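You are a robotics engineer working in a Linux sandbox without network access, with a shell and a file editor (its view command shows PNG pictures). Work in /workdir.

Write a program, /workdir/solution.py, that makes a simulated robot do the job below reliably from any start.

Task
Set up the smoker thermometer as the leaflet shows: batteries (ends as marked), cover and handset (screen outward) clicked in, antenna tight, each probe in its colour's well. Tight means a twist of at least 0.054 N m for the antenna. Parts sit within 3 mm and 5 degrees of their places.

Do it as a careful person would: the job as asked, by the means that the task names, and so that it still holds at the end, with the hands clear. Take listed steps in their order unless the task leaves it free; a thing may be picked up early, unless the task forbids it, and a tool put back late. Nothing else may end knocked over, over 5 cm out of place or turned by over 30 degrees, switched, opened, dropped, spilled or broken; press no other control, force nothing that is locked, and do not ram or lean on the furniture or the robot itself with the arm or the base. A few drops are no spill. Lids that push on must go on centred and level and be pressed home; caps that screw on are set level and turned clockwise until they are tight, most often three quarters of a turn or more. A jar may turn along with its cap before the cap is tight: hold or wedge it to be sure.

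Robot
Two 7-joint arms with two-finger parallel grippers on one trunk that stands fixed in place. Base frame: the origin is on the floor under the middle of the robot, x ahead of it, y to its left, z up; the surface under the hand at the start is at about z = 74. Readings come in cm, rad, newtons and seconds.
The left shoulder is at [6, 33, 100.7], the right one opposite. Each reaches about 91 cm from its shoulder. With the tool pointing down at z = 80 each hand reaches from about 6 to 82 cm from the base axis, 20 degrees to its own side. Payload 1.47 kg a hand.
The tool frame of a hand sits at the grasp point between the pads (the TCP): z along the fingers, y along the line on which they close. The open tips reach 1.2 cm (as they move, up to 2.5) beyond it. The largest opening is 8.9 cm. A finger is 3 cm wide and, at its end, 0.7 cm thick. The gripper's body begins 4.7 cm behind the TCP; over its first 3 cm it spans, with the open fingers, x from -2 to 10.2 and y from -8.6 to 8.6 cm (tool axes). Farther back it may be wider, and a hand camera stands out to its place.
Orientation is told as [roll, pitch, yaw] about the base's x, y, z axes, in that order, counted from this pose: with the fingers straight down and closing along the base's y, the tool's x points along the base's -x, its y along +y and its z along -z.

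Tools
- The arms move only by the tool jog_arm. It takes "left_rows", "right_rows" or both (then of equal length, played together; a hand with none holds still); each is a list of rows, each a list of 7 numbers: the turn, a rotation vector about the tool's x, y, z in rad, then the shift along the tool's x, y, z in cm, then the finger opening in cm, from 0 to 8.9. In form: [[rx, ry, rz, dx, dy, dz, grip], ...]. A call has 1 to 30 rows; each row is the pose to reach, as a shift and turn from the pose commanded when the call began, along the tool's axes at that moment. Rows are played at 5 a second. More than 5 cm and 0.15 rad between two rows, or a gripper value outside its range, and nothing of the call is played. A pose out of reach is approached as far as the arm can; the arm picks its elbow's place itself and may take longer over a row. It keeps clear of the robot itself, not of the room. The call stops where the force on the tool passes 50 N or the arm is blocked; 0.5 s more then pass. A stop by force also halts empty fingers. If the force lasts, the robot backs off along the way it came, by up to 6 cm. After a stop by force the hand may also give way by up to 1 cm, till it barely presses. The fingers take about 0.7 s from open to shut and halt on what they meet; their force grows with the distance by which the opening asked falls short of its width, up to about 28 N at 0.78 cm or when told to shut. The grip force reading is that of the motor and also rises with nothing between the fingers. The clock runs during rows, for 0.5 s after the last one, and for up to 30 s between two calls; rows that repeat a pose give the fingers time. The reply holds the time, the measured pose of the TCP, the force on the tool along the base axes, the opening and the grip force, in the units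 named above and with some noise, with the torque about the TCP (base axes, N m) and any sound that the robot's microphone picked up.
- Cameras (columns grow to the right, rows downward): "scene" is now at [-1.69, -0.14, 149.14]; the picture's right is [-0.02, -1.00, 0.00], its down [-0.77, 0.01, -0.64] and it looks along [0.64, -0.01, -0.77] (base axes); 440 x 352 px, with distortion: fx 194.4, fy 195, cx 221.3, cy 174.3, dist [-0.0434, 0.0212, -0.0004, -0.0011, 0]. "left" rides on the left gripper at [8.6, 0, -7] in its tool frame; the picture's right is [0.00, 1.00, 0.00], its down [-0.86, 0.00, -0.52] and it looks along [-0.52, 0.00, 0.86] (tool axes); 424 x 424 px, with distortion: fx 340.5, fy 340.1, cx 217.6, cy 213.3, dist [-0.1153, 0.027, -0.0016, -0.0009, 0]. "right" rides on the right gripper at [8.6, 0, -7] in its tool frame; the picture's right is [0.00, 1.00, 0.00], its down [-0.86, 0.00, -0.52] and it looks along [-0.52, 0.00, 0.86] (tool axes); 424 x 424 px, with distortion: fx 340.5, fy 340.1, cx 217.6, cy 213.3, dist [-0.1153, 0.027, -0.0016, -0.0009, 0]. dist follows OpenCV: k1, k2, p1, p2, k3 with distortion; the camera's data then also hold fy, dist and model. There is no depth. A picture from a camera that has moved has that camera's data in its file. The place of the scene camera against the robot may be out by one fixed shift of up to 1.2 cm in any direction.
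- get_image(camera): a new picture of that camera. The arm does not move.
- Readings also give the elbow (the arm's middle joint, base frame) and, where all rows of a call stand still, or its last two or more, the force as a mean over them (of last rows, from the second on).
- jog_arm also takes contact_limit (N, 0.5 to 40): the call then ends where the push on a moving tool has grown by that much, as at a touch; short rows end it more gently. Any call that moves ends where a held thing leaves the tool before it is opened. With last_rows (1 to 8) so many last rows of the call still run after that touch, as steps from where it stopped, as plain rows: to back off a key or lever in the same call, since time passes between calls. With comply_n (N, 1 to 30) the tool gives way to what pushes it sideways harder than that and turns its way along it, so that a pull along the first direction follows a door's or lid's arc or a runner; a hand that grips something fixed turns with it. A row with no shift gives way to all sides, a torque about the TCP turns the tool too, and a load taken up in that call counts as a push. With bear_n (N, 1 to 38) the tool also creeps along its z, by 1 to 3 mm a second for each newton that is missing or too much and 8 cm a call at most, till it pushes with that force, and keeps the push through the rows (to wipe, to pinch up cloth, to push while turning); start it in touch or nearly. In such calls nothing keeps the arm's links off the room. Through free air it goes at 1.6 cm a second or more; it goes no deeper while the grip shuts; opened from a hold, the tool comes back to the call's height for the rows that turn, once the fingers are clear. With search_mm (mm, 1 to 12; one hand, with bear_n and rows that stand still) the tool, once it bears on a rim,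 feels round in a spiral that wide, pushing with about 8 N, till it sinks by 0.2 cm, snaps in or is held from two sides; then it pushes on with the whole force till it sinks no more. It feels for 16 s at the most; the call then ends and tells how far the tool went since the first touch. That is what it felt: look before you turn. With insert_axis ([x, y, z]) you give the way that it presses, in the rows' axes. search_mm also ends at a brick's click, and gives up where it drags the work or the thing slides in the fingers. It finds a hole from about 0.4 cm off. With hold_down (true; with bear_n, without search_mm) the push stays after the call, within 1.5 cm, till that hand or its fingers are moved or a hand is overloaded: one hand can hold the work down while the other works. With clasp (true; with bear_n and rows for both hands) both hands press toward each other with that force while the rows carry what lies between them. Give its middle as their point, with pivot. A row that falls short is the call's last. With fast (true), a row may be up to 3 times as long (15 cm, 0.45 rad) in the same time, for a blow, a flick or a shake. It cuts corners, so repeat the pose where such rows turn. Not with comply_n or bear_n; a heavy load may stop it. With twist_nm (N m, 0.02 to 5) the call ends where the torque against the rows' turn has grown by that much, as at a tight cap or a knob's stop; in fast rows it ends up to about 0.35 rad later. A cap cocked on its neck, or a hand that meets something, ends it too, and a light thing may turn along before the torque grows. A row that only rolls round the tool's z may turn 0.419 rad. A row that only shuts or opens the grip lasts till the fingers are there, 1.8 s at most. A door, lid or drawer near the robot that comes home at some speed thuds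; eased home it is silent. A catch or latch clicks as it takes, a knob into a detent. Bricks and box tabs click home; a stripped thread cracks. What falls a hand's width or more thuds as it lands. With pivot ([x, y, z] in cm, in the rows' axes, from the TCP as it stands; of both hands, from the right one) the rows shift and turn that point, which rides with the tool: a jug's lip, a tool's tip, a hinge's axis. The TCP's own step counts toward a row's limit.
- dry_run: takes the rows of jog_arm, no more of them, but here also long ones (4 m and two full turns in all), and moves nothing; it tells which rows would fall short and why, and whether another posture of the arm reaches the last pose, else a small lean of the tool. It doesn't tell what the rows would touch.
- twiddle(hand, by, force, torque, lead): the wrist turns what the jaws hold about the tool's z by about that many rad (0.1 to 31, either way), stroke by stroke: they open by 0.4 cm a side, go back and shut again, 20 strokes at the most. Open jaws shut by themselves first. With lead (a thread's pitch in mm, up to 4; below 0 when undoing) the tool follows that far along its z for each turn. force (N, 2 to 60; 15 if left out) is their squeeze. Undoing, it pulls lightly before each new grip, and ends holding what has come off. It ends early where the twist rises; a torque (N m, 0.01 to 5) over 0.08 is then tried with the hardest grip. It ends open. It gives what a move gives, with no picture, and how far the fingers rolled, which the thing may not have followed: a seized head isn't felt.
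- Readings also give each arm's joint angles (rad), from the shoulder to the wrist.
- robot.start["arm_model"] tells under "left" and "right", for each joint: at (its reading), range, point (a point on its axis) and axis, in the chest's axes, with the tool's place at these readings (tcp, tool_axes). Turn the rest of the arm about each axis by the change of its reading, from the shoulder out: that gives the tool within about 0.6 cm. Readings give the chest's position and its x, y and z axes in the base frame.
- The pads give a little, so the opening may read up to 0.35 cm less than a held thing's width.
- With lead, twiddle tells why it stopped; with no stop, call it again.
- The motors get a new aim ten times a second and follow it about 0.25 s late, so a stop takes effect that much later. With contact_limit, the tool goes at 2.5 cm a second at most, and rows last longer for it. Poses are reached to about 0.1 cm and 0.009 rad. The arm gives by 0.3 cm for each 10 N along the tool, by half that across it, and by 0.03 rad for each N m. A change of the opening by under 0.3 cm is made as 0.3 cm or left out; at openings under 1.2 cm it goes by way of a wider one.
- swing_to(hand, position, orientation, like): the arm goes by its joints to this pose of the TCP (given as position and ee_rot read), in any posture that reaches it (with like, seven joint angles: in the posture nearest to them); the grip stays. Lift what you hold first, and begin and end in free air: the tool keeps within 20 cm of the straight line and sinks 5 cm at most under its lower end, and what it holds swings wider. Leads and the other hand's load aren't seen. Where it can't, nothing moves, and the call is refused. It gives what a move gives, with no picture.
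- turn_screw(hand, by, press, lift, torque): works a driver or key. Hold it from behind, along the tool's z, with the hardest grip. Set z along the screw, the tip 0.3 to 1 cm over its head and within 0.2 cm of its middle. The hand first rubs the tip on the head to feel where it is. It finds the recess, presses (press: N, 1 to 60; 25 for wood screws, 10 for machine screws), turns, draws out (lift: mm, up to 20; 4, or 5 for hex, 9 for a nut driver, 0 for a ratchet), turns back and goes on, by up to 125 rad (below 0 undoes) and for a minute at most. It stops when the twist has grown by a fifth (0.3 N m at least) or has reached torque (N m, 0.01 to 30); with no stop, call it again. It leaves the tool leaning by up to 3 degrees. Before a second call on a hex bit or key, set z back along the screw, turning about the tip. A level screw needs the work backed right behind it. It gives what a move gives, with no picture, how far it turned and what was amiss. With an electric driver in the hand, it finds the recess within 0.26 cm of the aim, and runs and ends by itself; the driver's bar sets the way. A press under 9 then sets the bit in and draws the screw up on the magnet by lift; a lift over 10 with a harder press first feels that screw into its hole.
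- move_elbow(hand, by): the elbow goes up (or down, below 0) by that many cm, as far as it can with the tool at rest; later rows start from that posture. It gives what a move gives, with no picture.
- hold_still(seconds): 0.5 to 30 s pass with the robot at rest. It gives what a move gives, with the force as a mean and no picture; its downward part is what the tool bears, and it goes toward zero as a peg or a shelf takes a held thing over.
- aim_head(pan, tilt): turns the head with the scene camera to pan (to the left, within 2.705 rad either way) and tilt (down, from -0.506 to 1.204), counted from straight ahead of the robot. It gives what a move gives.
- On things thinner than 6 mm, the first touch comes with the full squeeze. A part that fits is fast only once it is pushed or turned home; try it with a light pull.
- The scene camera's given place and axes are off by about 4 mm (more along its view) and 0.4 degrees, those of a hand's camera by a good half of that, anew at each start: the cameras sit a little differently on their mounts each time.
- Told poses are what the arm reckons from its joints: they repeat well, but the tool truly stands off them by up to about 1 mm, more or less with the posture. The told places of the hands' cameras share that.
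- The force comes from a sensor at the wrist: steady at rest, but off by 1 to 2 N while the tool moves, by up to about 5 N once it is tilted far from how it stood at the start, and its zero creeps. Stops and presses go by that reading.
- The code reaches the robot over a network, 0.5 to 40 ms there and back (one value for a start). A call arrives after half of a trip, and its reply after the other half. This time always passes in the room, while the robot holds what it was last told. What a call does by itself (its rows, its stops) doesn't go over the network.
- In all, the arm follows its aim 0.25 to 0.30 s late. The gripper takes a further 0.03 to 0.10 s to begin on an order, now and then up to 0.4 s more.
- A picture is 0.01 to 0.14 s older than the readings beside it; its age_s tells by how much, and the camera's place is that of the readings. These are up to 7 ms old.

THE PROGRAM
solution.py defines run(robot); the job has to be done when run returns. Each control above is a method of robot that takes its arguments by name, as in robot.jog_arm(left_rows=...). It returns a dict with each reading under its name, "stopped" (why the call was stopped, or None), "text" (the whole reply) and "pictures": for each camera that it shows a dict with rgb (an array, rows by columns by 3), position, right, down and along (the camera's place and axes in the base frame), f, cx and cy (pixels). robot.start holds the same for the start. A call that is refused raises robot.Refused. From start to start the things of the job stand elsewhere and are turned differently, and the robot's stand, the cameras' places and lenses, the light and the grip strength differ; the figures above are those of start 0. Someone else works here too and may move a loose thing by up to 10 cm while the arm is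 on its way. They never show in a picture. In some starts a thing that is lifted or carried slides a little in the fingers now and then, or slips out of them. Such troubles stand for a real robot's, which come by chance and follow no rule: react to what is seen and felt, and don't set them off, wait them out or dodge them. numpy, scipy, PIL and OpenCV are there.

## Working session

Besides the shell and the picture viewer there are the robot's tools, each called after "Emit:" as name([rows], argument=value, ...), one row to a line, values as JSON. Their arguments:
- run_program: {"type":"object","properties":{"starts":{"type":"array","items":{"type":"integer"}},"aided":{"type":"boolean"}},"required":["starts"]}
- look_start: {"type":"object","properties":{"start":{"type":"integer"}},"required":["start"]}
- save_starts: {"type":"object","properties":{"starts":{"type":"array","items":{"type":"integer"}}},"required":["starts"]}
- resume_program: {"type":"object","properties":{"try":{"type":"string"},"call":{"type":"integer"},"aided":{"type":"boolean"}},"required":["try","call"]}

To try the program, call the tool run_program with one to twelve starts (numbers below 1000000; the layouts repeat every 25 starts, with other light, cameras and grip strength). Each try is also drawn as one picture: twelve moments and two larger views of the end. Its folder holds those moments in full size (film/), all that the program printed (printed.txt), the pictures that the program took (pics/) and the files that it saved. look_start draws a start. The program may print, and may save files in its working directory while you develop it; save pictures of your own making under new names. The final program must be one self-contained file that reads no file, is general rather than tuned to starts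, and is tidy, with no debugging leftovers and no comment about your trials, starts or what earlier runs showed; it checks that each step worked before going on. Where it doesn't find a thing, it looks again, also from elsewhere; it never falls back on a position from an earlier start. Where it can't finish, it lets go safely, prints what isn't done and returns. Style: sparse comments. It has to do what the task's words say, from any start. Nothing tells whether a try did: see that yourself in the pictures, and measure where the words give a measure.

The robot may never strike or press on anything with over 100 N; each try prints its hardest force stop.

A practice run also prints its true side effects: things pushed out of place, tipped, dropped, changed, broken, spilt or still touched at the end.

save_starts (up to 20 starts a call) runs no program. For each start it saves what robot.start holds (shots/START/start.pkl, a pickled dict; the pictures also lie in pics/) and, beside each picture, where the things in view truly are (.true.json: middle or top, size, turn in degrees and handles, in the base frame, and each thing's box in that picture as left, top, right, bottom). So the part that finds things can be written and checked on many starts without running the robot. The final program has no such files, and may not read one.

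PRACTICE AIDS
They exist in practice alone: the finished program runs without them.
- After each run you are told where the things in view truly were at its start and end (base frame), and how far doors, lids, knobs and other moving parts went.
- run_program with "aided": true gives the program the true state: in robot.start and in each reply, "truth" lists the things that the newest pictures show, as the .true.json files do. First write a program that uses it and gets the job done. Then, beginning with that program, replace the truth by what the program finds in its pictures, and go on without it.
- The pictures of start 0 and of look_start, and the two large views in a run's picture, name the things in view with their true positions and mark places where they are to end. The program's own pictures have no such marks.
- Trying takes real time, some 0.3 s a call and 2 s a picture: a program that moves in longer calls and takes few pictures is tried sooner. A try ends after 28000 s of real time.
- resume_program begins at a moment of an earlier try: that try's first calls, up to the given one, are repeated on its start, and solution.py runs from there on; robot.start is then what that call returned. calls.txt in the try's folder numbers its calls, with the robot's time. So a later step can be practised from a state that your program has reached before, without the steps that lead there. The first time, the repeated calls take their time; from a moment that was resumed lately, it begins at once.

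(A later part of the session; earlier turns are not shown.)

View /workdir/v/a.png

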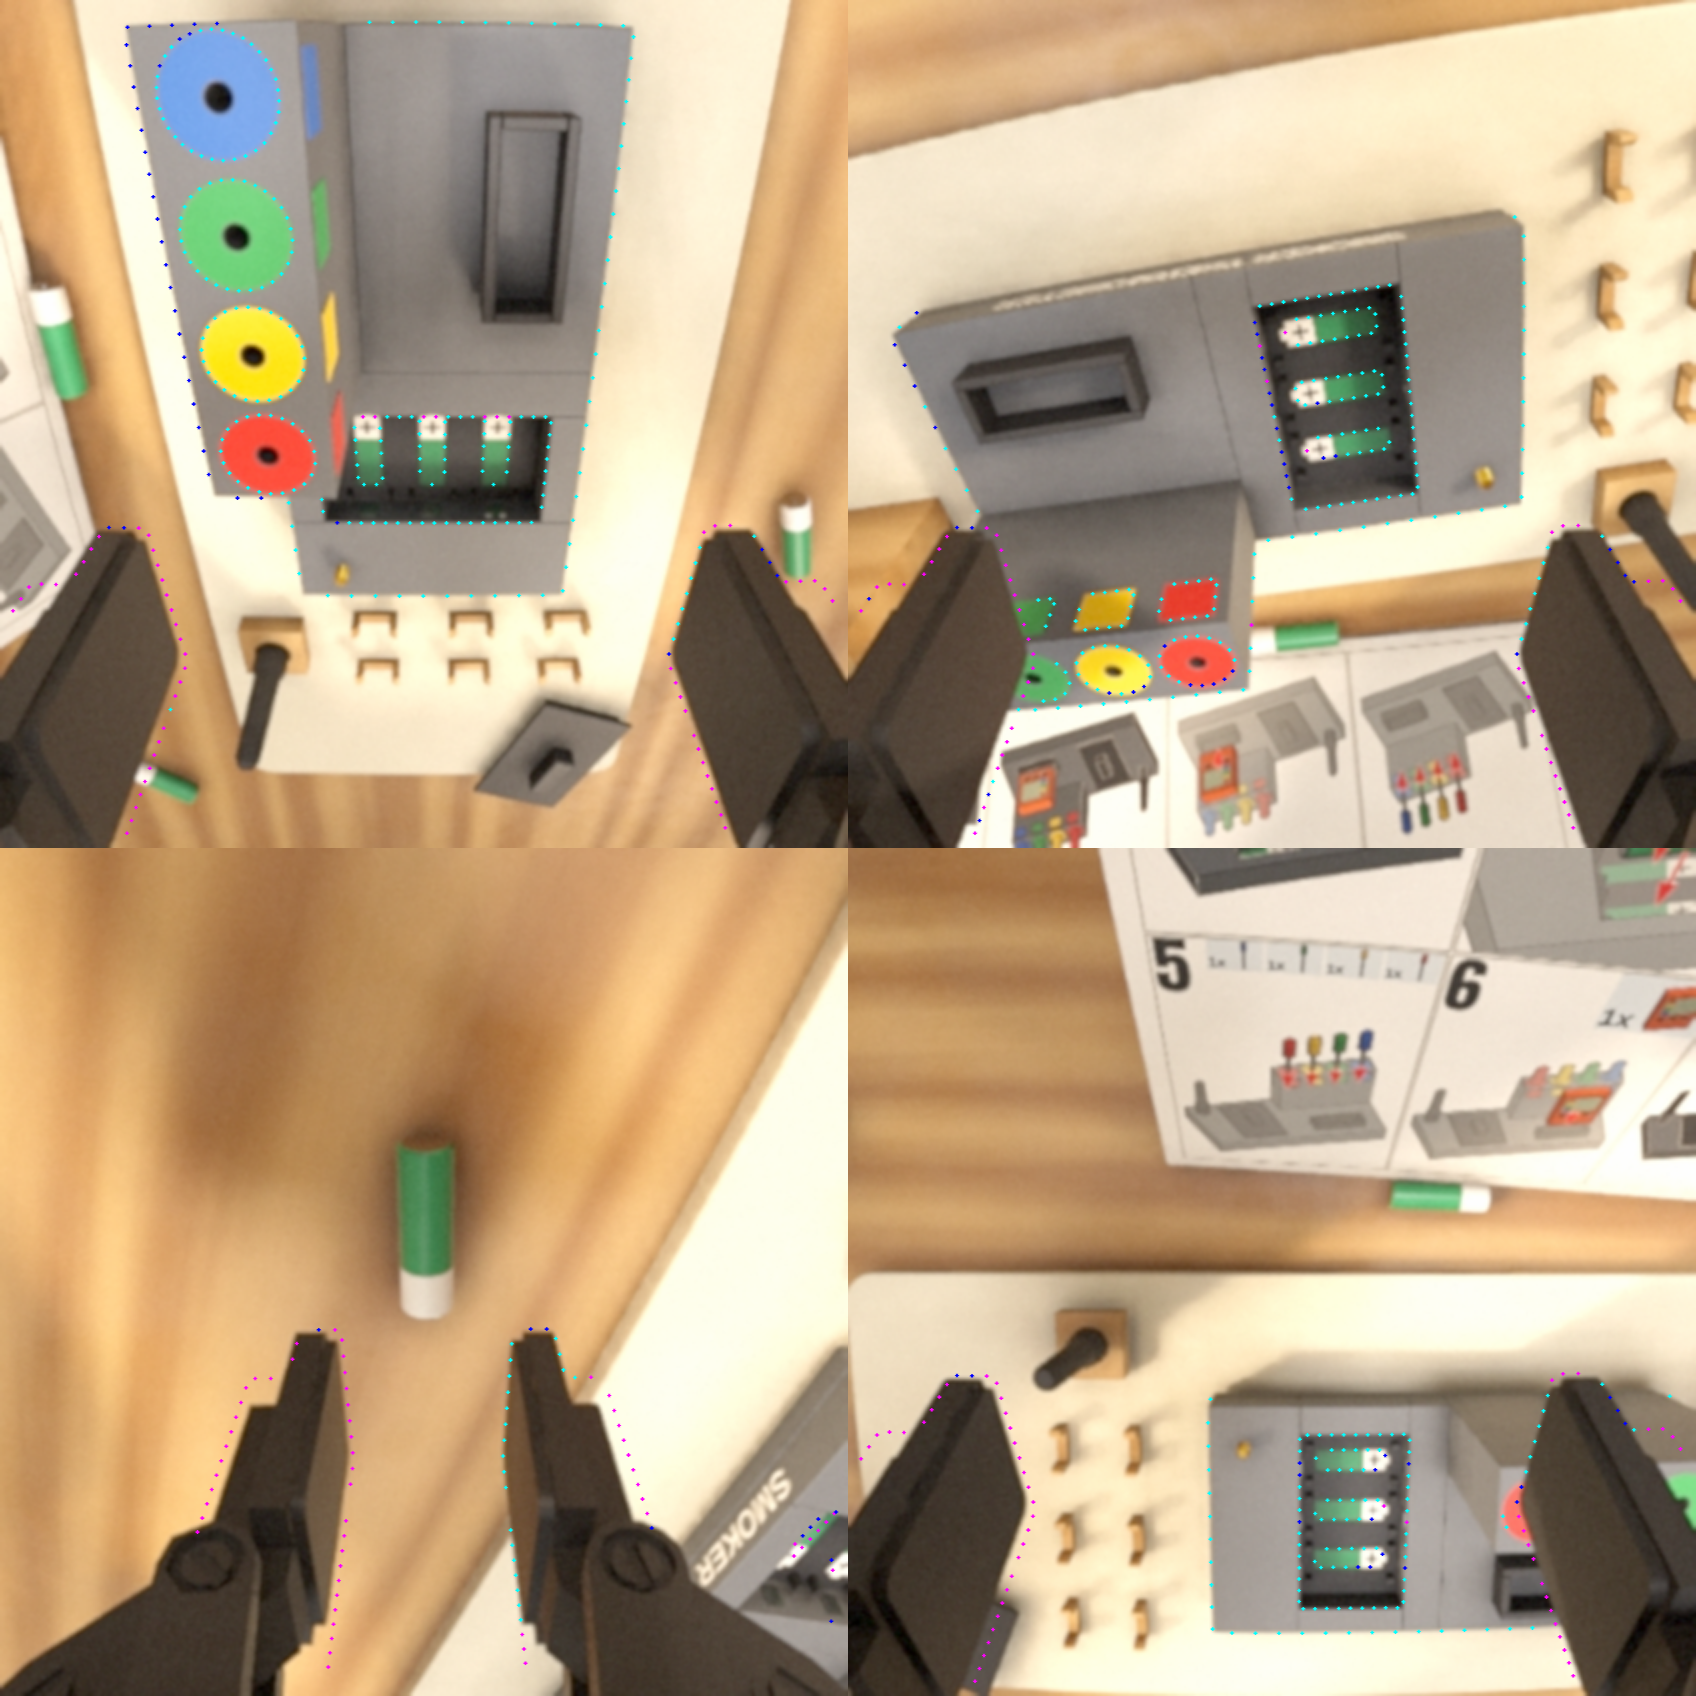

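```bash
cd /workdir && ls -la . src dev && cat src/a_geometry.py src/b_models.py
```

```text
.:
total 60
drwxr-xr-x  9 agent agent  4096 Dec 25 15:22 .
drwxr-xr-x 22 root  root   4096 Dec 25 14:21 ..
drwxr-xr-x  2 agent agent  4096 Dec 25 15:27 dev
drwxr-xr-x  2 agent agent  4096 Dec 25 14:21 pics
drwxr-xr-x 35 agent agent  4096 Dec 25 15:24 runs
drwxr-xr-x 27 agent agent  4096 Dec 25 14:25 shots
-rw-r--r--  1 agent agent 19470 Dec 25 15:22 solution.py
drwxr-xr-x  2 agent agent  4096 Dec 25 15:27 src
drwxr-xr-x  3 agent agent  4096 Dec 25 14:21 start0
-rw-r--r--  1 agent agent  1225 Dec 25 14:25 tools_truth.py
drwxr-xr-x  2 agent agent  4096 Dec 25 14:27 v

dev:
total 72
drwxr-xr-x 2 agent agent 4096 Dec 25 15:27 .
drwxr-xr-x 9 agent agent 4096 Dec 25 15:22 ..
-rw-r--r-- 1 agent agent 1602 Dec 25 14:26 base0.py
-rw-r--r-- 1 agent agent 2014 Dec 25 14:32 cam0.py
-rw-r--r-- 1 agent agent 3275 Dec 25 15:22 collect.py
-rw-r--r-- 1 agent agent 1178 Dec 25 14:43 fitc.py
-rw-r--r-- 1 agent agent 5066 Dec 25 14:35 geo.py
-rw-r--r-- 1 agent agent 2898 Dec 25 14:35 geo_dock.py
-rw-r--r-- 1 agent agent 6514 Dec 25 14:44 k0.py
-rw-r--r-- 1 agent agent 1874 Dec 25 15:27 lib.py
-rw-r--r-- 1 agent agent  493 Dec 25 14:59 m1.py
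-rw-r--r-- 1 agent agent  382 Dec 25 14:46 mk.py
-rw-r--r-- 1 agent agent  760 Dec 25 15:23 ml.py
-rw-r--r-- 1 agent agent  795 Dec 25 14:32 mont.py
-rw-r--r-- 1 agent agent  293 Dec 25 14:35 mount0.pkl
-rw-r--r-- 1 agent agent 1477 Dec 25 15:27 t1.py

src:
total 44
drwxr-xr-x 2 agent agent  4096 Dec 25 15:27 .
drwxr-xr-x 9 agent agent  4096 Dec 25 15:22 ..
-rw-r--r-- 1 agent agent  3692 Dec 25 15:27 a_geometry.py
-rw-r--r-- 1 agent agent  4625 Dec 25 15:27 b_models.py
-rw-r--r-- 1 agent agent 10169 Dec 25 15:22 c_arm.py
-rw-r--r-- 1 agent agent  9916 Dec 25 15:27 d_vision.py
"""Sets up the smoker thermometer: batteries, cover, antenna, probes, handset.

Lengths are in cm. Poses are 4x4 matrices. The dock's and the board's frames have their origin on
the board's top under the dock's middle, x toward the well tower and y toward the battery bay.
"""
from collections import namedtuple
from itertools import product

import cv2
import numpy as np
from scipy.spatial.transform import Rotation

X, Y, Z = np.eye(3)
DOWN = np.diag([-1.0, 1.0, -1.0])
DEG = np.pi / 180
TABLE_Z = 74.0


class Trouble(Exception):
    """A step did not work."""


# ---------------------------------------------------------------- geometry

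def unit(v):
    return v / (np.linalg.norm(v, axis=-1, keepdims=True) + 1e-12)


def rot(v):
    return cv2.Rodrigues(np.asarray(v, float))[0]


def rotvec(R):
    return Rotation.from_matrix(R[:3, :3]).as_rotvec()


def pose(R=np.eye(3), p=(0, 0, 0)):
    T = np.eye(4)
    T[:3, :3], T[:3, 3] = R, p
    return T


def shift(p):
    return pose(p=p)


def turn(v):
    return pose(rot(v))


def inv(T):
    return pose(T[:3, :3].T, -T[:3, :3].T @ T[:3, 3])


def apply(T, P):
    return np.asarray(P, float) @ T[:3, :3].T + T[:3, 3]


def frame(x, z, p):
    """The pose at p with exactly this x axis and a z axis as near to z as can be."""
    x = unit(np.asarray(x, float))
    y = unit(np.cross(z, x))
    return pose(np.c_[x, y, np.cross(x, y)], p)


def pointing_down(yaw, pitch=0.0, roll=0.0):
    return rot(yaw * Z) @ rot(pitch * Y) @ rot(roll * X) @ DOWN


def heading(T):
    return np.arctan2(T[1, 0], T[0, 0])


def angle_between(A, B):
    return np.arccos(np.clip((np.trace(A[:3, :3].T @ B[:3, :3]) - 1) / 2, -1, 1))


def boxes(*spans):
    """Boxes from (x0, x1, y0, y1, z0, z1); each is held as three axes, a middle and half sizes."""
    S = np.array(spans, float).reshape(-1, 3, 2)
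    axes = np.broadcast_to(np.eye(3), (len(S), 3, 3))
    return np.concatenate([axes, S.mean(2)[:, None], abs(np.diff(S))[:, None, :, 0] / 2], 1)


def moved(T, B):
    out = B.copy()
    out[:, :4] = B[:, :4] @ T[:3, :3].T
    out[:, 3] += T[:3, 3]
    return out


def grown(B, margin):
    out = B.copy()
    out[:, 4] += margin
    return out


def corners(B):
    signs = np.array(list(product((-1, 1), repeat=3)))
    return B[:, None, 3] + (signs * B[:, None, 4]) @ B[:, :3]


def gap(A, B, far=4.0):
    """A lower bound on the distance between two sets of boxes, below 0 where they overlap."""
    d = B[None, :, 3] - A[:, None, 3]
    reach_a, reach_b = (abs(S[:, :3] * S[:, 4, :, None]).sum(1) for S in (A, B))
    i, j = np.nonzero((abs(d) - reach_a[:, None] - reach_b[None]).max(2) < far)
    if not len(i):
        return far
    a, b = A[i], B[j]
    crossed = unit(np.cross(a[:, :3, None], b[:, None, :3]).reshape(-1, 9, 3) + 1e-6 * Z)
    axes = np.concatenate([a[:, :3], b[:, :3], crossed], 1)
    apart = abs(axes @ d[i, j][:, :, None])
    for s in (a, b):
        apart -= abs(axes @ s[:, :3].transpose(0, 2, 1)) @ s[:, 4, :, None]
    return min(far, apart.max(1).min())


def ray_hits(origins, directions, B):
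    """How far each ray runs till it enters each box and till it leaves it."""
    o = np.einsum('bij,nbj->nbi', B[:, :3], np.atleast_2d(origins)[:, None] - B[:, 3])
    d = np.einsum('bij,nj->nbi', B[:, :3], np.atleast_2d(directions))
    d = np.where(abs(d) < 1e-9, 1e-9, d)
    a, b = (-B[:, 4] - o) / d, (B[:, 4] - o) / d
    return np.minimum(a, b).max(2), np.maximum(a, b).min(2)


def hidden(P, eye, B):
    P = np.atleast_2d(P)
    enter, leave = ray_hits(P, unit(eye - P), B)
    way = np.linalg.norm(eye - P, axis=1)[:, None]
    return ((leave > np.maximum(enter, 0) + 0.08) & (enter < way)).any(1)


# ---------------------------------------------------------------- shapes

OPEN = 8.9


def tip_reach(width):
    """How far the fingertips stand beyond the TCP."""
    return np.sqrt(5.5 ** 2 - (width / 2 - 0.9) ** 2) - 3.0


def gripper(wide, narrow=None):
    """Boxes round the gripper while its opening goes from wide to narrow."""
    narrow = wide if narrow is None else narrow
    tip, back = tip_reach(narrow), tip_reach(wide)
    spans = [(-2, 3.2, -5.3, 5.3, -7.7, -4.7), (-3.8, 3.8, -5.3, 5.3, -15, -7.7), (-4.3, 4.3, -4.3, 4.3, -22, -15),
             (7.5, 11.4, -1.6, 1.6, -9.8, -6.1), (3.2, 9, -1.2, 1.2, -12.5, -8), (-5.7, -3.2, -1.8, 1.8, -11.7, -7.8)]
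    for s in (-1, 1):
        inner, outer = s * narrow / 2, s * wide / 2
        spans += [(-1.55, 1.55, inner, outer + s * 0.7, back - 0.8, tip),
                  (-1.55, 1.55, inner, outer + s * 1.3, back - 4.3, tip - 0.8),
                  (-1, 1, inner, outer + s * 3, back - 6, tip - 4.3),
                  (-0.8, 0.8, inner, s * (5.5 + 0.4 * wide), -8, -3.3)]
    return boxes(*spans)


BOARD_THICKNESS = 1.2
DECK, TOWER_TOP = 2.8, 10.5
SLOTS, BAY_Y, BAY_FLOOR = (2.7, -2.7, 0.0), 4.5, 1.2
WELLS = {colour: np.array([4.3, -1.45 - 2.9 * i, TOWER_TOP])
         for i, colour in enumerate(('red', 'yellow', 'green', 'blue'))}
STUD = np.array([4.0, 9.8, DECK])
POCKET = np.array([-3.0, -5.85, DECK])

DOCK_BASE = boxes((-6, 6, -11.5, 1.9, 0, DECK), (-6, 6, 7.15, 11.5, 0, DECK), (-6, -4.6, 1.9, 7.15, 0, DECK),
                  (4.6, 6, 1.9, 7.15, 0, DECK), (-6, 6, 1.9, 7.15, 0, BAY_FLOOR))
DOCK_TOP = boxes((2.58, 6, -11.5, -0.05, DECK, TOWER_TOP), (-4.38, -1.65, -9.1, -2.6, DECK, 4.33),
                 (3.75, 4.25, 9.55, 10.05, DECK, 3.7))
FLOORS = boxes((-12, 12, -31, 31, -BOARD_THICKNESS, 0), (-150, 150, -150, 150, -20, -BOARD_THICKNESS))
FIXTURES = boxes((3.1, 5.9, -30.2, -14.9, 0, 9.15), (6.7, 10.3, 15.7, 19.3, 0, 1.3),
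                 (-5.5, -4.7, -24, -18, 0, 1), (-8.3, -7.5, -24, -18, 0, 1),
                 *[(x - 1.1, x + 1.1, y - 0.22, y + 0.22, 0, 1.3) for x in (-7.1, -2.1, 2.9) for y in (15.6, 19.4)])

# The leaflet's frame lies under its ridge; its printed side faces -x.
LEAFLET_FACE = frame([0, -1, 0], [-26.5, 0, 9.65], [-4.825, 0, 13.25])
LEAFLET = np.vstack([moved(LEAFLET_FACE, boxes((-21, 21, -14.1, 14.1, -6, 0))), boxes((0, 9.65, -21, 21, 0, 26.5))])

# Directions in RGB along which a piece stands out from its surroundings.
TONES = {'dark': (-1, -1, -1), 'black': (-1, -0.4, 0), 'light': (1, 1, 1), 'paper': (0, 0.3, 1),
         'red': (1, -0.6, -0.4), 'yellow': (1, 0.7, -1), 'green': (-0.6, 1, -0.4), 'blue': (-0.7, -0.1, 1),
         'orange': (0.6, -1, 0.3)}

Piece = namedtuple('Piece', 'points tone normal mute spacing')
Band = namedtuple('Band', 'radius z0 z1 tone')
Body = namedtuple('Body', 'pieces blocks')


def solid(points, tone, mute=None, spacing=6):
    """A convex piece; edges between muted points are left out."""
    points = np.array(points, float).reshape(-1, 3)
    return Piece(points, tone, None, mute(points) if mute else np.zeros(len(points), bool), spacing)


def block(span, tone, mute=None, spacing=6):
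    return solid(corners(boxes(span)), tone, mute, spacing)


def patch(points, tone, normal=Z):
    return solid(points, tone)._replace(normal=normal)


def ring(radius, middle, n=24):
    angles = np.arange(n) * 2 * np.pi / n
    return middle + radius * np.c_[np.cos(angles), np.sin(angles), 0 * angles]


def oblong(x0, x1, y0, y1, z):
    return [(x, y, z) for x in (x0, x1) for y in (y0, y1)]


def dock_body(bay_open=True):
    pieces = [block((-6, 6, -11.5, 11.5, 0.3, DECK), 'dark', lambda P: P[:, 2] < 1, 12),
              block((2.58, 6, -11.5, -0.05, DECK, TOWER_TOP), 'dark', None, 12)]
    for colour, well in WELLS.items():
        square = [(2.58, well[1] + y, z) for y in (-0.93, 0.93) for z in (8.49, 10.16)]
        pieces += [patch(ring(1.26, well), colour), patch(square, colour, -X)]
    if bay_open:
        pieces += [patch(oblong(x - 0.53, x + 0.53, 2.8, 6.3, BAY_FLOOR), 'light') for x in SLOTS]
        pieces.append(patch(oblong(-4.6, 4.6, 1.9, 7.15, DECK), 'dark'))
    return Body(pieces, np.vstack([DOCK_BASE, DOCK_TOP]))


def fingers(width):
    return grown(gripper(width)[6:], 0.2)


def finger_body(width):
    tip, pieces = tip_reach(width), []
    for s in (-1, 1):
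        y = s * width / 2
        pieces += [block((-1.6, 1.6, y, y + s * 0.7, tip - 1.3, tip), 'black', None, 8),
                   block((-1.6, 1.6, y, y + s * 1.3, tip - 4.3, tip - 1.3), 'black', lambda P: P[:, 2] < tip - 4, 8)]
    return Body(pieces, boxes())
```

```bash
cd /workdir && cat src/c_arm.py src/d_vision.py
```

```text
# ---------------------------------------------------------------- arms

class Chain:
    """Kinematics of one arm."""

    def __init__(self, model, chest):
        self.rest = np.array(model['at'])
        self.low, self.high = np.array(model['range']).T + [[0.02], [-0.02]]
        self.points = apply(chest, model['point'])
        self.axes = unit(np.array(model['axis']) @ chest[:3, :3].T)
        axes = Rotation.from_matrix(np.array(model['tool_axes']).T).as_matrix()
        self.tool = chest @ pose(axes, model['tcp'])
        shoulder, elbow, wrist = self.points[[0, 3, 5]]
        self.shoulder = shoulder
        self.length = np.linalg.norm(elbow - shoulder) + np.linalg.norm(wrist - elbow)
        offset = apply(inv(self.tool), wrist)
        self.wrist_back, self.wrist_out = -offset[2], np.hypot(*offset[:2])

    def forward(self, q):
        R, p = np.eye(3), np.zeros(3)
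        axes, points = np.empty((2, 7, 3))
        for i in range(7):
            axes[i], points[i] = R @ self.axes[i], R @ self.points[i] + p
            R = R @ rot(self.axes[i] * (q[i] - self.rest[i]))
            p = points[i] - R @ self.points[i]
        T = pose(R, p) @ self.tool
        return T, np.vstack([np.cross(axes, T[:3, 3] - points).T, 20 * axes.T]), points

    def inverse(self, q, goal, steps=25):
        for _ in range(steps):
            T, J, _ = self.forward(q)
            miss = np.r_[goal[:3, 3] - T[:3, 3], 20 * rotvec(goal @ inv(T))]
            if np.linalg.norm(miss) < 0.02:
                break
            dq = J.T @ np.linalg.solve(J @ J.T + 0.5 * np.eye(6), miss)
            q = np.clip(q + dq * min(1, 0.5 / abs(dq).max()), self.low, self.high)
        return q, np.linalg.norm(miss)

    def slack(self, T):
        """How much farther the arm could stretch with the tool at T."""
        d = apply(inv(T), self.shoulder)
        return self.length - np.hypot(np.hypot(*d[:2]) - self.wrist_out, d[2] + self.wrist_back)

    def guess(self, T):
        d = T[:3, 3] - 20 * T[:3, 2] - self.shoulder
        bearing = np.arctan2(d[1], d[0])
        x = rot(np.cross(T[:3, 2], -Z)) @ T[:3, 0]
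        roll = (np.arctan2(x[1], x[0]) - bearing + np.pi) % (2 * np.pi) - np.pi
        sense = np.sign(self.axes[0, 2])
        return np.array([bearing * sense, 0.3, 0, 1.5, 0, 1.2, -roll * sense])

    def posture(self, T):
        """Joint angles for T with the elbow up, or None."""
        if self.slack(T) < 0.8:
            return None
        seed = self.guess(T)
        for roll in (seed[6], -seed[6] if abs(seed[6]) > 2 else 0):
            q = self.inverse(np.r_[seed[:6], np.clip(roll, -2.7, 2.7)], T)[0]
            for _ in range(4):
                idle = np.linalg.svd(self.forward(q)[1])[2][-1]
                if abs(idle[2]) > 0.15 and abs(q[2]) > 0.02:
                    q = self.inverse(q - idle * np.clip(q[2] / idle[2], -0.4, 0.4), T)[0]
            q, miss = self.inverse(q, T)
            if miss < 0.1:
                return q
        return None

    def links(self, q):
        """Boxes round the forearm and the wrist."""
        points = self.forward(q)[2]
        out = []
        for a, b in ((points[3], points[5]), (points[5], points[6])):
            span = boxes((-4, np.linalg.norm(b - a) + 4, -5, 5, -5, 5))
            out.append(moved(frame(b - a, Z + 0.01 * X, a), span))
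        return np.vstack(out)


class Arm:
    def __init__(self, bot, side):
        self.bot, self.side = bot, side
        start = bot.last
        chest = pose(np.array(start['chest axes']).T, start['chest position'])
        self.chain = Chain(start['arm_model'][side], chest)
        self.aim = self.pose
        self.grip = OPEN
        self.load = boxes()
        self.lens = inv(self.pose) @ camera_pose(start['pictures'][side])
        self.mount = np.zeros(6)
        self.gains = np.ones(3)
        self.home = pose(pointing_down(-np.sign(self.chain.shoulder[1]) * 90 * DEG),
                         self.chain.shoulder + [26, 0.35 * self.chain.shoulder[1], 6])

    def read(self, name):
        return np.array(self.bot.last[f'{self.side}_{name}'], float)

    @property
    def pose(self):
        roll, pitch, yaw = self.read('ee_rot')
        return pose(pointing_down(yaw, pitch, roll), self.read('position'))

    @property
    def width(self):
        return float(self.read('grip_width'))

    @property
    def joints(self):
        return self.read('joint angles')

    @property
    def camera(self):
        """The camera's pose in the tool's frame."""
        return self.lens @ pose(rot(self.mount[3:]), self.mount[:3])

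    def solids(self, T):
        return moved(T, np.vstack([gripper(self.width), self.load]))

    def play(self, poses, **options):
        """Runs through the poses; tells whether it got to the end."""
        for k in range(0, len(poses), 30):
            batch, origin = poses[k:k + 30], self.aim
            rows = [[*rotvec(T), *T[:3, 3], self.grip] for T in inv(origin) @ np.array(batch)]
            reply = self.bot.call('jog_arm', **{f'{self.side}_rows': np.array(rows).tolist()}, **options)
            self.aim = batch[-1]
            if reply['stopped']:
                way, now = self.aim[:3, 3] - origin[:3, 3], self.pose
                if 'contact_limit' in options and angle_between(origin, self.aim) < 0.01:
                    along = unit(way) * (unit(way) @ (now[:3, 3] - origin[:3, 3]))
                    self.aim = shift(along) @ origin
                else:
                    self.aim = now
                return False
        return True

    def line(self, goal, step=2.5, rest=0, **options):
        start = self.aim
        way, spin = goal[:3, 3] - start[:3, 3], rotvec(goal @ inv(start))
        n = int(max(1, np.ceil(np.linalg.norm(way) / step), np.ceil(np.linalg.norm(spin) / 0.12)))
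        poses = [pose(rot(spin * u) @ start[:3, :3], start[:3, 3] + way * u) for u in np.arange(1, n + 1) / n]
        return self.play(poses + [goal] * rest, **options)

    def step(self, way, **options):
        return self.line(shift(way) @ self.aim, **options)

    def touch(self, way, force=2.5, step=0.2):
        """Moves along the way till it meets something; tells whether it did."""
        return not self.step(way, step=step, contact_limit=force)

    def set_grip(self, width):
        if width != self.grip:
            self.grip = width
            self.play([self.aim])

    def press(self, force, depth, until_click=False):
        """Pushes down, yielding sideways, by no more than depth; tells whether it clicked."""
        start, zero = self.aim, self.read('force')
        outward = unit((start[:3, 3] - self.chain.shoulder) * [1, 1, 0])
        offset, clicked = np.zeros(3), False
        for _ in range(14):
            felt = self.read('force') - zero
            if felt[2] > force - 1 or start[2, 3] - self.pose[2, 3] > depth or (clicked and until_click):
                break
            more = min(force - felt[2] + 0.5, 6 if felt[2] > 1.5 else 4)
            offset += [0.03 * felt[0], 0.03 * felt[1], -0.07 * more]
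            # The arm's give carries the tool outward under load.
            lean = 0.026 * (max(felt[2], 0) + (more if felt[2] > 1.5 else more / 2))
            self.play([shift(offset - lean * outward) @ start] * 3)
            clicked |= self.bot.heard_click()
        self.line(pose(start[:3, :3], self.pose[:3, 3]), rest=1)
        return clicked or self.bot.heard_click()

    def joint_path(self, q0, q1):
        n = int(max(2, np.ceil(abs(q1 - q0)[:6].max() / 0.05), np.ceil(abs(q1 - q0)[6] / 0.1)))
        return q0 + (q1 - q0) * np.linspace(0, 1, n + 1)[:, None]

    def clearance(self, qs, obstacles):
        return min(gap(np.vstack([self.solids(self.chain.forward(q)[0]), self.chain.links(q)]), obstacles)
                   for q in qs)

    def swing(self, goal, q):
        turned = Rotation.from_matrix(goal[:3, :3] @ DOWN).as_euler('xyz')
        try:
            reply = self.bot.call('swing_to', hand=self.side, position=goal[:3, 3].tolist(),
                                  orientation=turned.tolist(), like=q.tolist())
        except self.bot.robot.Refused:
            return False
        self.aim = self.pose if reply['stopped'] else goal
        return not reply['stopped']

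    def above(self, T, rise, level):
        """T raised, drawn in as far as the reach needs, and with the tool upright if level."""
        R = T[:3, :3]
        if level:
            tilt = np.cross(R[:, 2], -Z)
            R = rot(unit(tilt) * np.arccos(np.clip(-R[2, 2], -1, 1))) @ R
        out = pose(R, T[:3, 3] + rise * Z)
        inward = unit((self.chain.shoulder - T[:3, 3]) * [1, 1, 0])
        for _ in range(30):
            if self.chain.slack(out) > 1.5:
                break
            out = shift(inward) @ out
        return out

    def travel(self, goal):
        """Goes to the goal through free air."""
        self.bot.make_room(self)
        obstacles = self.bot.obstacles(self)
        q_goal = self.chain.posture(goal)
        if q_goal is None:
            raise Trouble('a pose is out of reach')
        routes = [(0, 0, False), (0, 5, False), (5, 0, False), (5, 5, False), (11, 11, False),
                  (4, 4, True), (11, 11, True), (20, 20, True)]
        for leave, arrive, level in routes:
            stops = [self.above(T, rise, level) for T, rise in ((self.aim, leave), (goal, arrive)) if rise]
            qs = [self.joints] + [self.chain.posture(T) for T in stops] + [q_goal]
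            if leave and not level:
                qs[1] = self.chain.inverse(self.joints, stops[0])[0]
            if any(q is None for q in qs):
                continue
            need = min(2.0, self.clearance([qs[0], qs[-1]], obstacles) - 0.3)
            if any(self.clearance(self.joint_path(a, b), obstacles) < need for a, b in zip(qs, qs[1:])):
                continue
            if all(self.swing(T, q) for T, q in zip(stops + [goal], qs[1:])):
                return
        raise Trouble('found no free way for the arm')

    def picture(self):
        data = self.bot.robot.get_image(camera=self.side)['pictures'][self.side]
        return View(data, self)


# ---------------------------------------------------------------- pictures

def camera_pose(data):
    axes = Rotation.from_matrix(np.c_[data['right'], data['down'], data['along']]).as_matrix()
    return pose(axes, data['position'])


class View:
    """A picture from a hand's camera."""

    def __init__(self, data, arm):
        self.arm, self.width = arm, arm.width
        self.tool = camera_pose(data) @ inv(arm.lens)
        self.raw = cv2.GaussianBlur(np.asarray(data['rgb'], np.float32), (0, 0), 0.6)
        self.size = np.array(self.raw.shape[1::-1])
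        self.focal = np.array([data['f'], data.get('fy', data['f'])], float)
        self.centre = np.array([data['cx'], data['cy']], float)
        self.dist = np.array(data.get('dist', np.zeros(5)), float)

    @property
    def pose(self):
        return self.tool @ self.arm.camera

    @property
    def rgb(self):
        return self.raw * self.arm.gains.astype(np.float32)

    def pixels(self, Q):
        """Pixels of points in the camera's frame."""
        xy = np.clip(Q[..., :2] / np.maximum(Q[..., 2:], 0.1), -1.3, 1.3)
        k1, k2, p1, p2, k3 = self.dist
        r2 = (xy ** 2).sum(-1, keepdims=True)
        bent = xy * (1 + r2 * (k1 + r2 * (k2 + r2 * k3)) + 2 * (xy @ [p2, p1])[..., None]) + r2 * [p2, p1]
        return self.centre + self.focal * bent

    def project(self, P):
        return self.pixels(apply(inv(self.pose), P))

    def within(self, uv, margin=4):
        return ((uv >= margin) & (uv < self.size - 1 - margin)).all(-1)

    def rays(self, uv):
        K = np.array([[self.focal[0], 0, self.centre[0]], [0, self.focal[1], self.centre[1]], [0, 0, 1]])
        xy = cv2.undistortPoints(np.asarray(uv, float).reshape(-1, 1, 2), K, self.dist)[:, 0]
        return unit(np.c_[xy, np.ones(len(xy))] @ self.pose[:3, :3].T)

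    def at_height(self, uv, z):
        eye, rays = self.pose[:3, 3], self.rays(uv)
        return eye + rays * ((z - eye[2]) / np.minimum(rays[:, 2], -0.05))[:, None]

    def sees(self, P, blocks):
        blocks = np.vstack([blocks, moved(self.tool, fingers(self.width))])
        return self.within(self.project(P)) & ~hidden(P, self.pose[:3, 3], blocks)

    def colours(self, P):
        return sample(self.rgb, self.project(P))

    def paint(self, B, grow=0):
        """The mask of the pixels that the boxes cover."""
        mask = np.zeros(self.raw.shape[:2], np.uint8)
        grid = np.array(list(product(np.linspace(-1, 1, 6), repeat=3)))
        for b in moved(inv(self.pose), B):
            Q = b[3] + (grid * b[4]) @ b[:3]
            Q = Q[Q[:, 2] > 1]
            if len(Q) > 2:
                cv2.fillConvexPoly(mask, cv2.convexHull(np.round(self.pixels(Q)).astype(np.int32)), 1)
        return cv2.dilate(mask, np.ones((2 * grow + 1,) * 2, np.uint8)) > 0


def sample(image, uv):
    uv = np.asarray(uv, np.float32)
    flat = uv.reshape(-1, uv.shape[-2], 2)
    out = cv2.remap(image, flat, None, cv2.INTER_LINEAR, borderMode=cv2.BORDER_REPLICATE)
    return out.reshape(uv.shape[:-1] + image.shape[2:])


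# ---------------------------------------------------------------- fitting shapes to edges

def hull_edges(piece, C, focal):
    """Points on the outline of a convex piece with their tangents and outward directions."""
    Q = apply(C, piece.points)
    if Q[:, 2].min() < 1.5:
        return None
    flat = Q[:, :2] / Q[:, 2:] * focal
    a = cv2.convexHull(flat.astype(np.float32), returnPoints=False)[:, 0]
    b = np.roll(a, -1)
    side = flat[b] - flat[a]
    length = np.linalg.norm(side, axis=1) + 1e-9
    ends = np.cumsum(length)
    n = int(np.clip(ends[-1] / piece.spacing, 10, 300))
    s = (np.arange(n) + 0.5) / n * ends[-1]
    before, k, after = (np.searchsorted(ends, (s + d) % ends[-1]) for d in (-2, 0, 2))
    keep = (unit(side[before]) * unit(side[after])).sum(1) > 0.7
    keep &= ~(piece.mute[a[k]] & piece.mute[b[k]])
    k, u = k[keep], 1 - ((ends[k] - s) / length[k])[keep]
    near, far = (1 - u) / Q[a[k], 2], u / Q[b[k], 2]
    tangent = piece.points[b[k]] - piece.points[a[k]]
    P = piece.points[a[k]] + tangent * (far / (near + far))[:, None]
    return np.stack([P, unit(tangent), unit(P - piece.points.mean(0))], 1), flat[a]


def band_edges(band, eye):
    """The same for the side of a cylinder round the z axis."""
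    mid, half = np.arctan2(eye[1], eye[0]), np.arccos(min(band.radius / np.hypot(*eye[:2]), 1))
    rows = []
    for angle in (mid - half, mid + half):
        out = np.array([np.cos(angle), np.sin(angle), 0])
        rows += [(band.radius * out + z * Z, Z, out) for z in np.linspace(band.z0 + 0.3, band.z1 - 0.3, 10)]
    for angle in mid + half * np.linspace(-0.45, 0.45, 5):
        out = np.array([np.cos(angle), np.sin(angle), 0])
        rows += [(band.radius * out + z * Z, np.cross(Z, out), s * Z) for z, s in ((band.z0, -1), (band.z1, 1))]
    return np.array(rows)


def outline(view, body, C, blocks):
    """The visible edge points of a body at C in the camera's frame, each with its piece's tone."""
    eye, edges, rings = inv(C)[:3, 3], [], []
    for piece in body.pieces:
        if isinstance(piece, Band):
            edges.append((piece, band_edges(piece, eye)))
        elif piece.normal is None or unit(eye - piece.points.mean(0)) @ piece.normal > 0.3:
            found = hull_edges(piece, C, view.focal)
            if found:
                edges.append((piece, found[0]))
                if piece.normal is None:
                    rings.append((piece, found[1]))
    rows = [np.zeros((0, 4, 3))]
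    for piece, E in edges:
        Q = apply(C, E[:, 0])
        keep = view.within(view.pixels(Q))
        for other, ring in rings:
            if other is not piece and getattr(piece, 'normal', 0) is None and other.tone == piece.tone:
                side = unit(np.roll(ring, -1, 0) - ring)
                d = (Q[:, :2] / Q[:, 2:] * view.focal)[:, None] - ring
                keep &= (side[:, 0] * d[..., 1] - side[:, 1] * d[..., 0]).min(1) < -2
        tone = np.broadcast_to(unit(np.array(TONES[piece.tone], float)), (len(E), 1, 3))
        rows.append(np.concatenate([E, tone], 1)[keep])
    E = np.concatenate(rows)
    return E[~hidden(E[:, 0], eye, np.vstack([body.blocks, moved(inv(C), blocks)]))] if len(E) else E


def trace(view, image, E, C, reach):
    """Looks across each edge point for the step in colour: its pixel, the normal and the strength."""
    uv, along, out = (view.pixels(apply(C, E[:, 0] + 0.01 * d)) for d in (0, E[:, 1], E[:, 2]))
    tangent = unit(along - uv)
    normal = tangent[:, ::-1] * [1, -1]
    normal *= np.sign((normal * (out - uv)).sum(1))[:, None]
    s = np.arange(-reach - 1, reach + 1.01, 0.5)
    line = uv[:, None] + s[:, None] * normal[:, None]
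    profile = sum(sample(image, line + k * tangent[:, None]) for k in (-1.5, 0, 1.5)) / 3
    profile = (profile * E[:, None, 3]).sum(2)
    drop = profile[:, :-2] - profile[:, 2:]
    drop = (drop[:, :-2] + 2 * drop[:, 1:-1] + drop[:, 2:]) / 4
    s = s[2:-2]
    i = np.argmax((drop * (1 - 0.4 * (s / reach) ** 2))[:, 1:-1], 1) + 1
    k = np.arange(len(i))
    i = np.clip(i - 1 + np.argmax([drop[k, i + d] for d in (-1, 0, 1)], 0), 1, len(s) - 2)
    a, b, c = (drop[k, i + d] for d in (-1, 0, 1))
    offset = s[i] + 0.25 * (a - c) / np.minimum(a - 2 * b + c, -1e-6)
    found = (b >= a) & (b >= c) & (b > 3)
    return uv + np.where(found, offset, 0)[:, None] * normal, normal, np.minimum(b / 12, 1) * found


def align(targets, place, spread, reaches):
    """Finds the parameters x for which the bodies' outlines lie on the pictures' edges.

    A target is a view, a body and what may hide it; place(x) gives each body in its camera's frame.
    Returns x and, for each target, how many points were looked for and how many were met."""
    spread = np.asarray(spread, float)
    x = np.zeros(len(spread))
    images = [view.rgb for view, _, _ in targets]
    covers = [moved(inv(view.pose), blocks) for view, _, blocks in targets]
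    for reach in reaches:
        marks = []
        for (view, body, _), image, blocks, C in zip(targets, images, covers, place(x)):
            E = outline(view, body, C, blocks)
            marks.append((view, E[:, 0], *trace(view, image, E, C, reach)) if len(E) else None)
        if not any(marks):
            return x, np.zeros((len(targets), 2))

        def misses(x):
            return np.concatenate([((m[0].pixels(apply(C, m[1])) - m[2]) * m[3]).sum(1)
                                   for m, C in zip(marks, place(x)) if m])

        strength = np.concatenate([m[4] for m in marks if m])
        r = misses(x)
        J = np.stack([(misses(x + 1e-3 * d) - r) / 1e-3 for d in np.diag(spread)], 1)
        y = np.zeros(len(x))
        for scale in np.geomspace(reach / 2, max(reach / 6, 0.45), 6):
            w = strength / (1 + ((r + J @ y) / scale) ** 2)
            y = np.linalg.solve(J.T @ (J * w[:, None]) + np.eye(len(x)), -J.T @ (w * r) - x / spread)
        x = x + y * spread
    met = iter((abs(r + J @ y) < 1.1) & (strength > 0))
    return x, np.array([(len(m[1]), sum(next(met) for _ in m[1])) if m else (0, 0) for m in marks], float)


def nudged(T, x, pivot):
    return pivot @ pose(rot(x[3:6]), x[:3]) @ inv(pivot) @ T


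def fit(views, body, T, spread, blocks, reaches=(8, 5, 3, 2), pivot=None):
    """Refines a body's pose. The spread tells how far it may shift and turn in the pivot's frame."""
    pivot = shift(T[:3, 3]) if pivot is None else pivot
    targets = [(v, body, np.vstack([blocks, moved(v.tool, fingers(v.width))])) for v in views]
    cameras = [inv(v.pose) for v in views]
    x, counts = align(targets, lambda x: [C @ nudged(T, x, pivot) for C in cameras], spread, reaches)
    return nudged(T, x, pivot), counts


def agreement(counts, least=12):
    """The share of the outline that was met."""
    looked, met = np.reshape(counts, (-1, 2)).sum(0)
    return met / max(looked, least)
```

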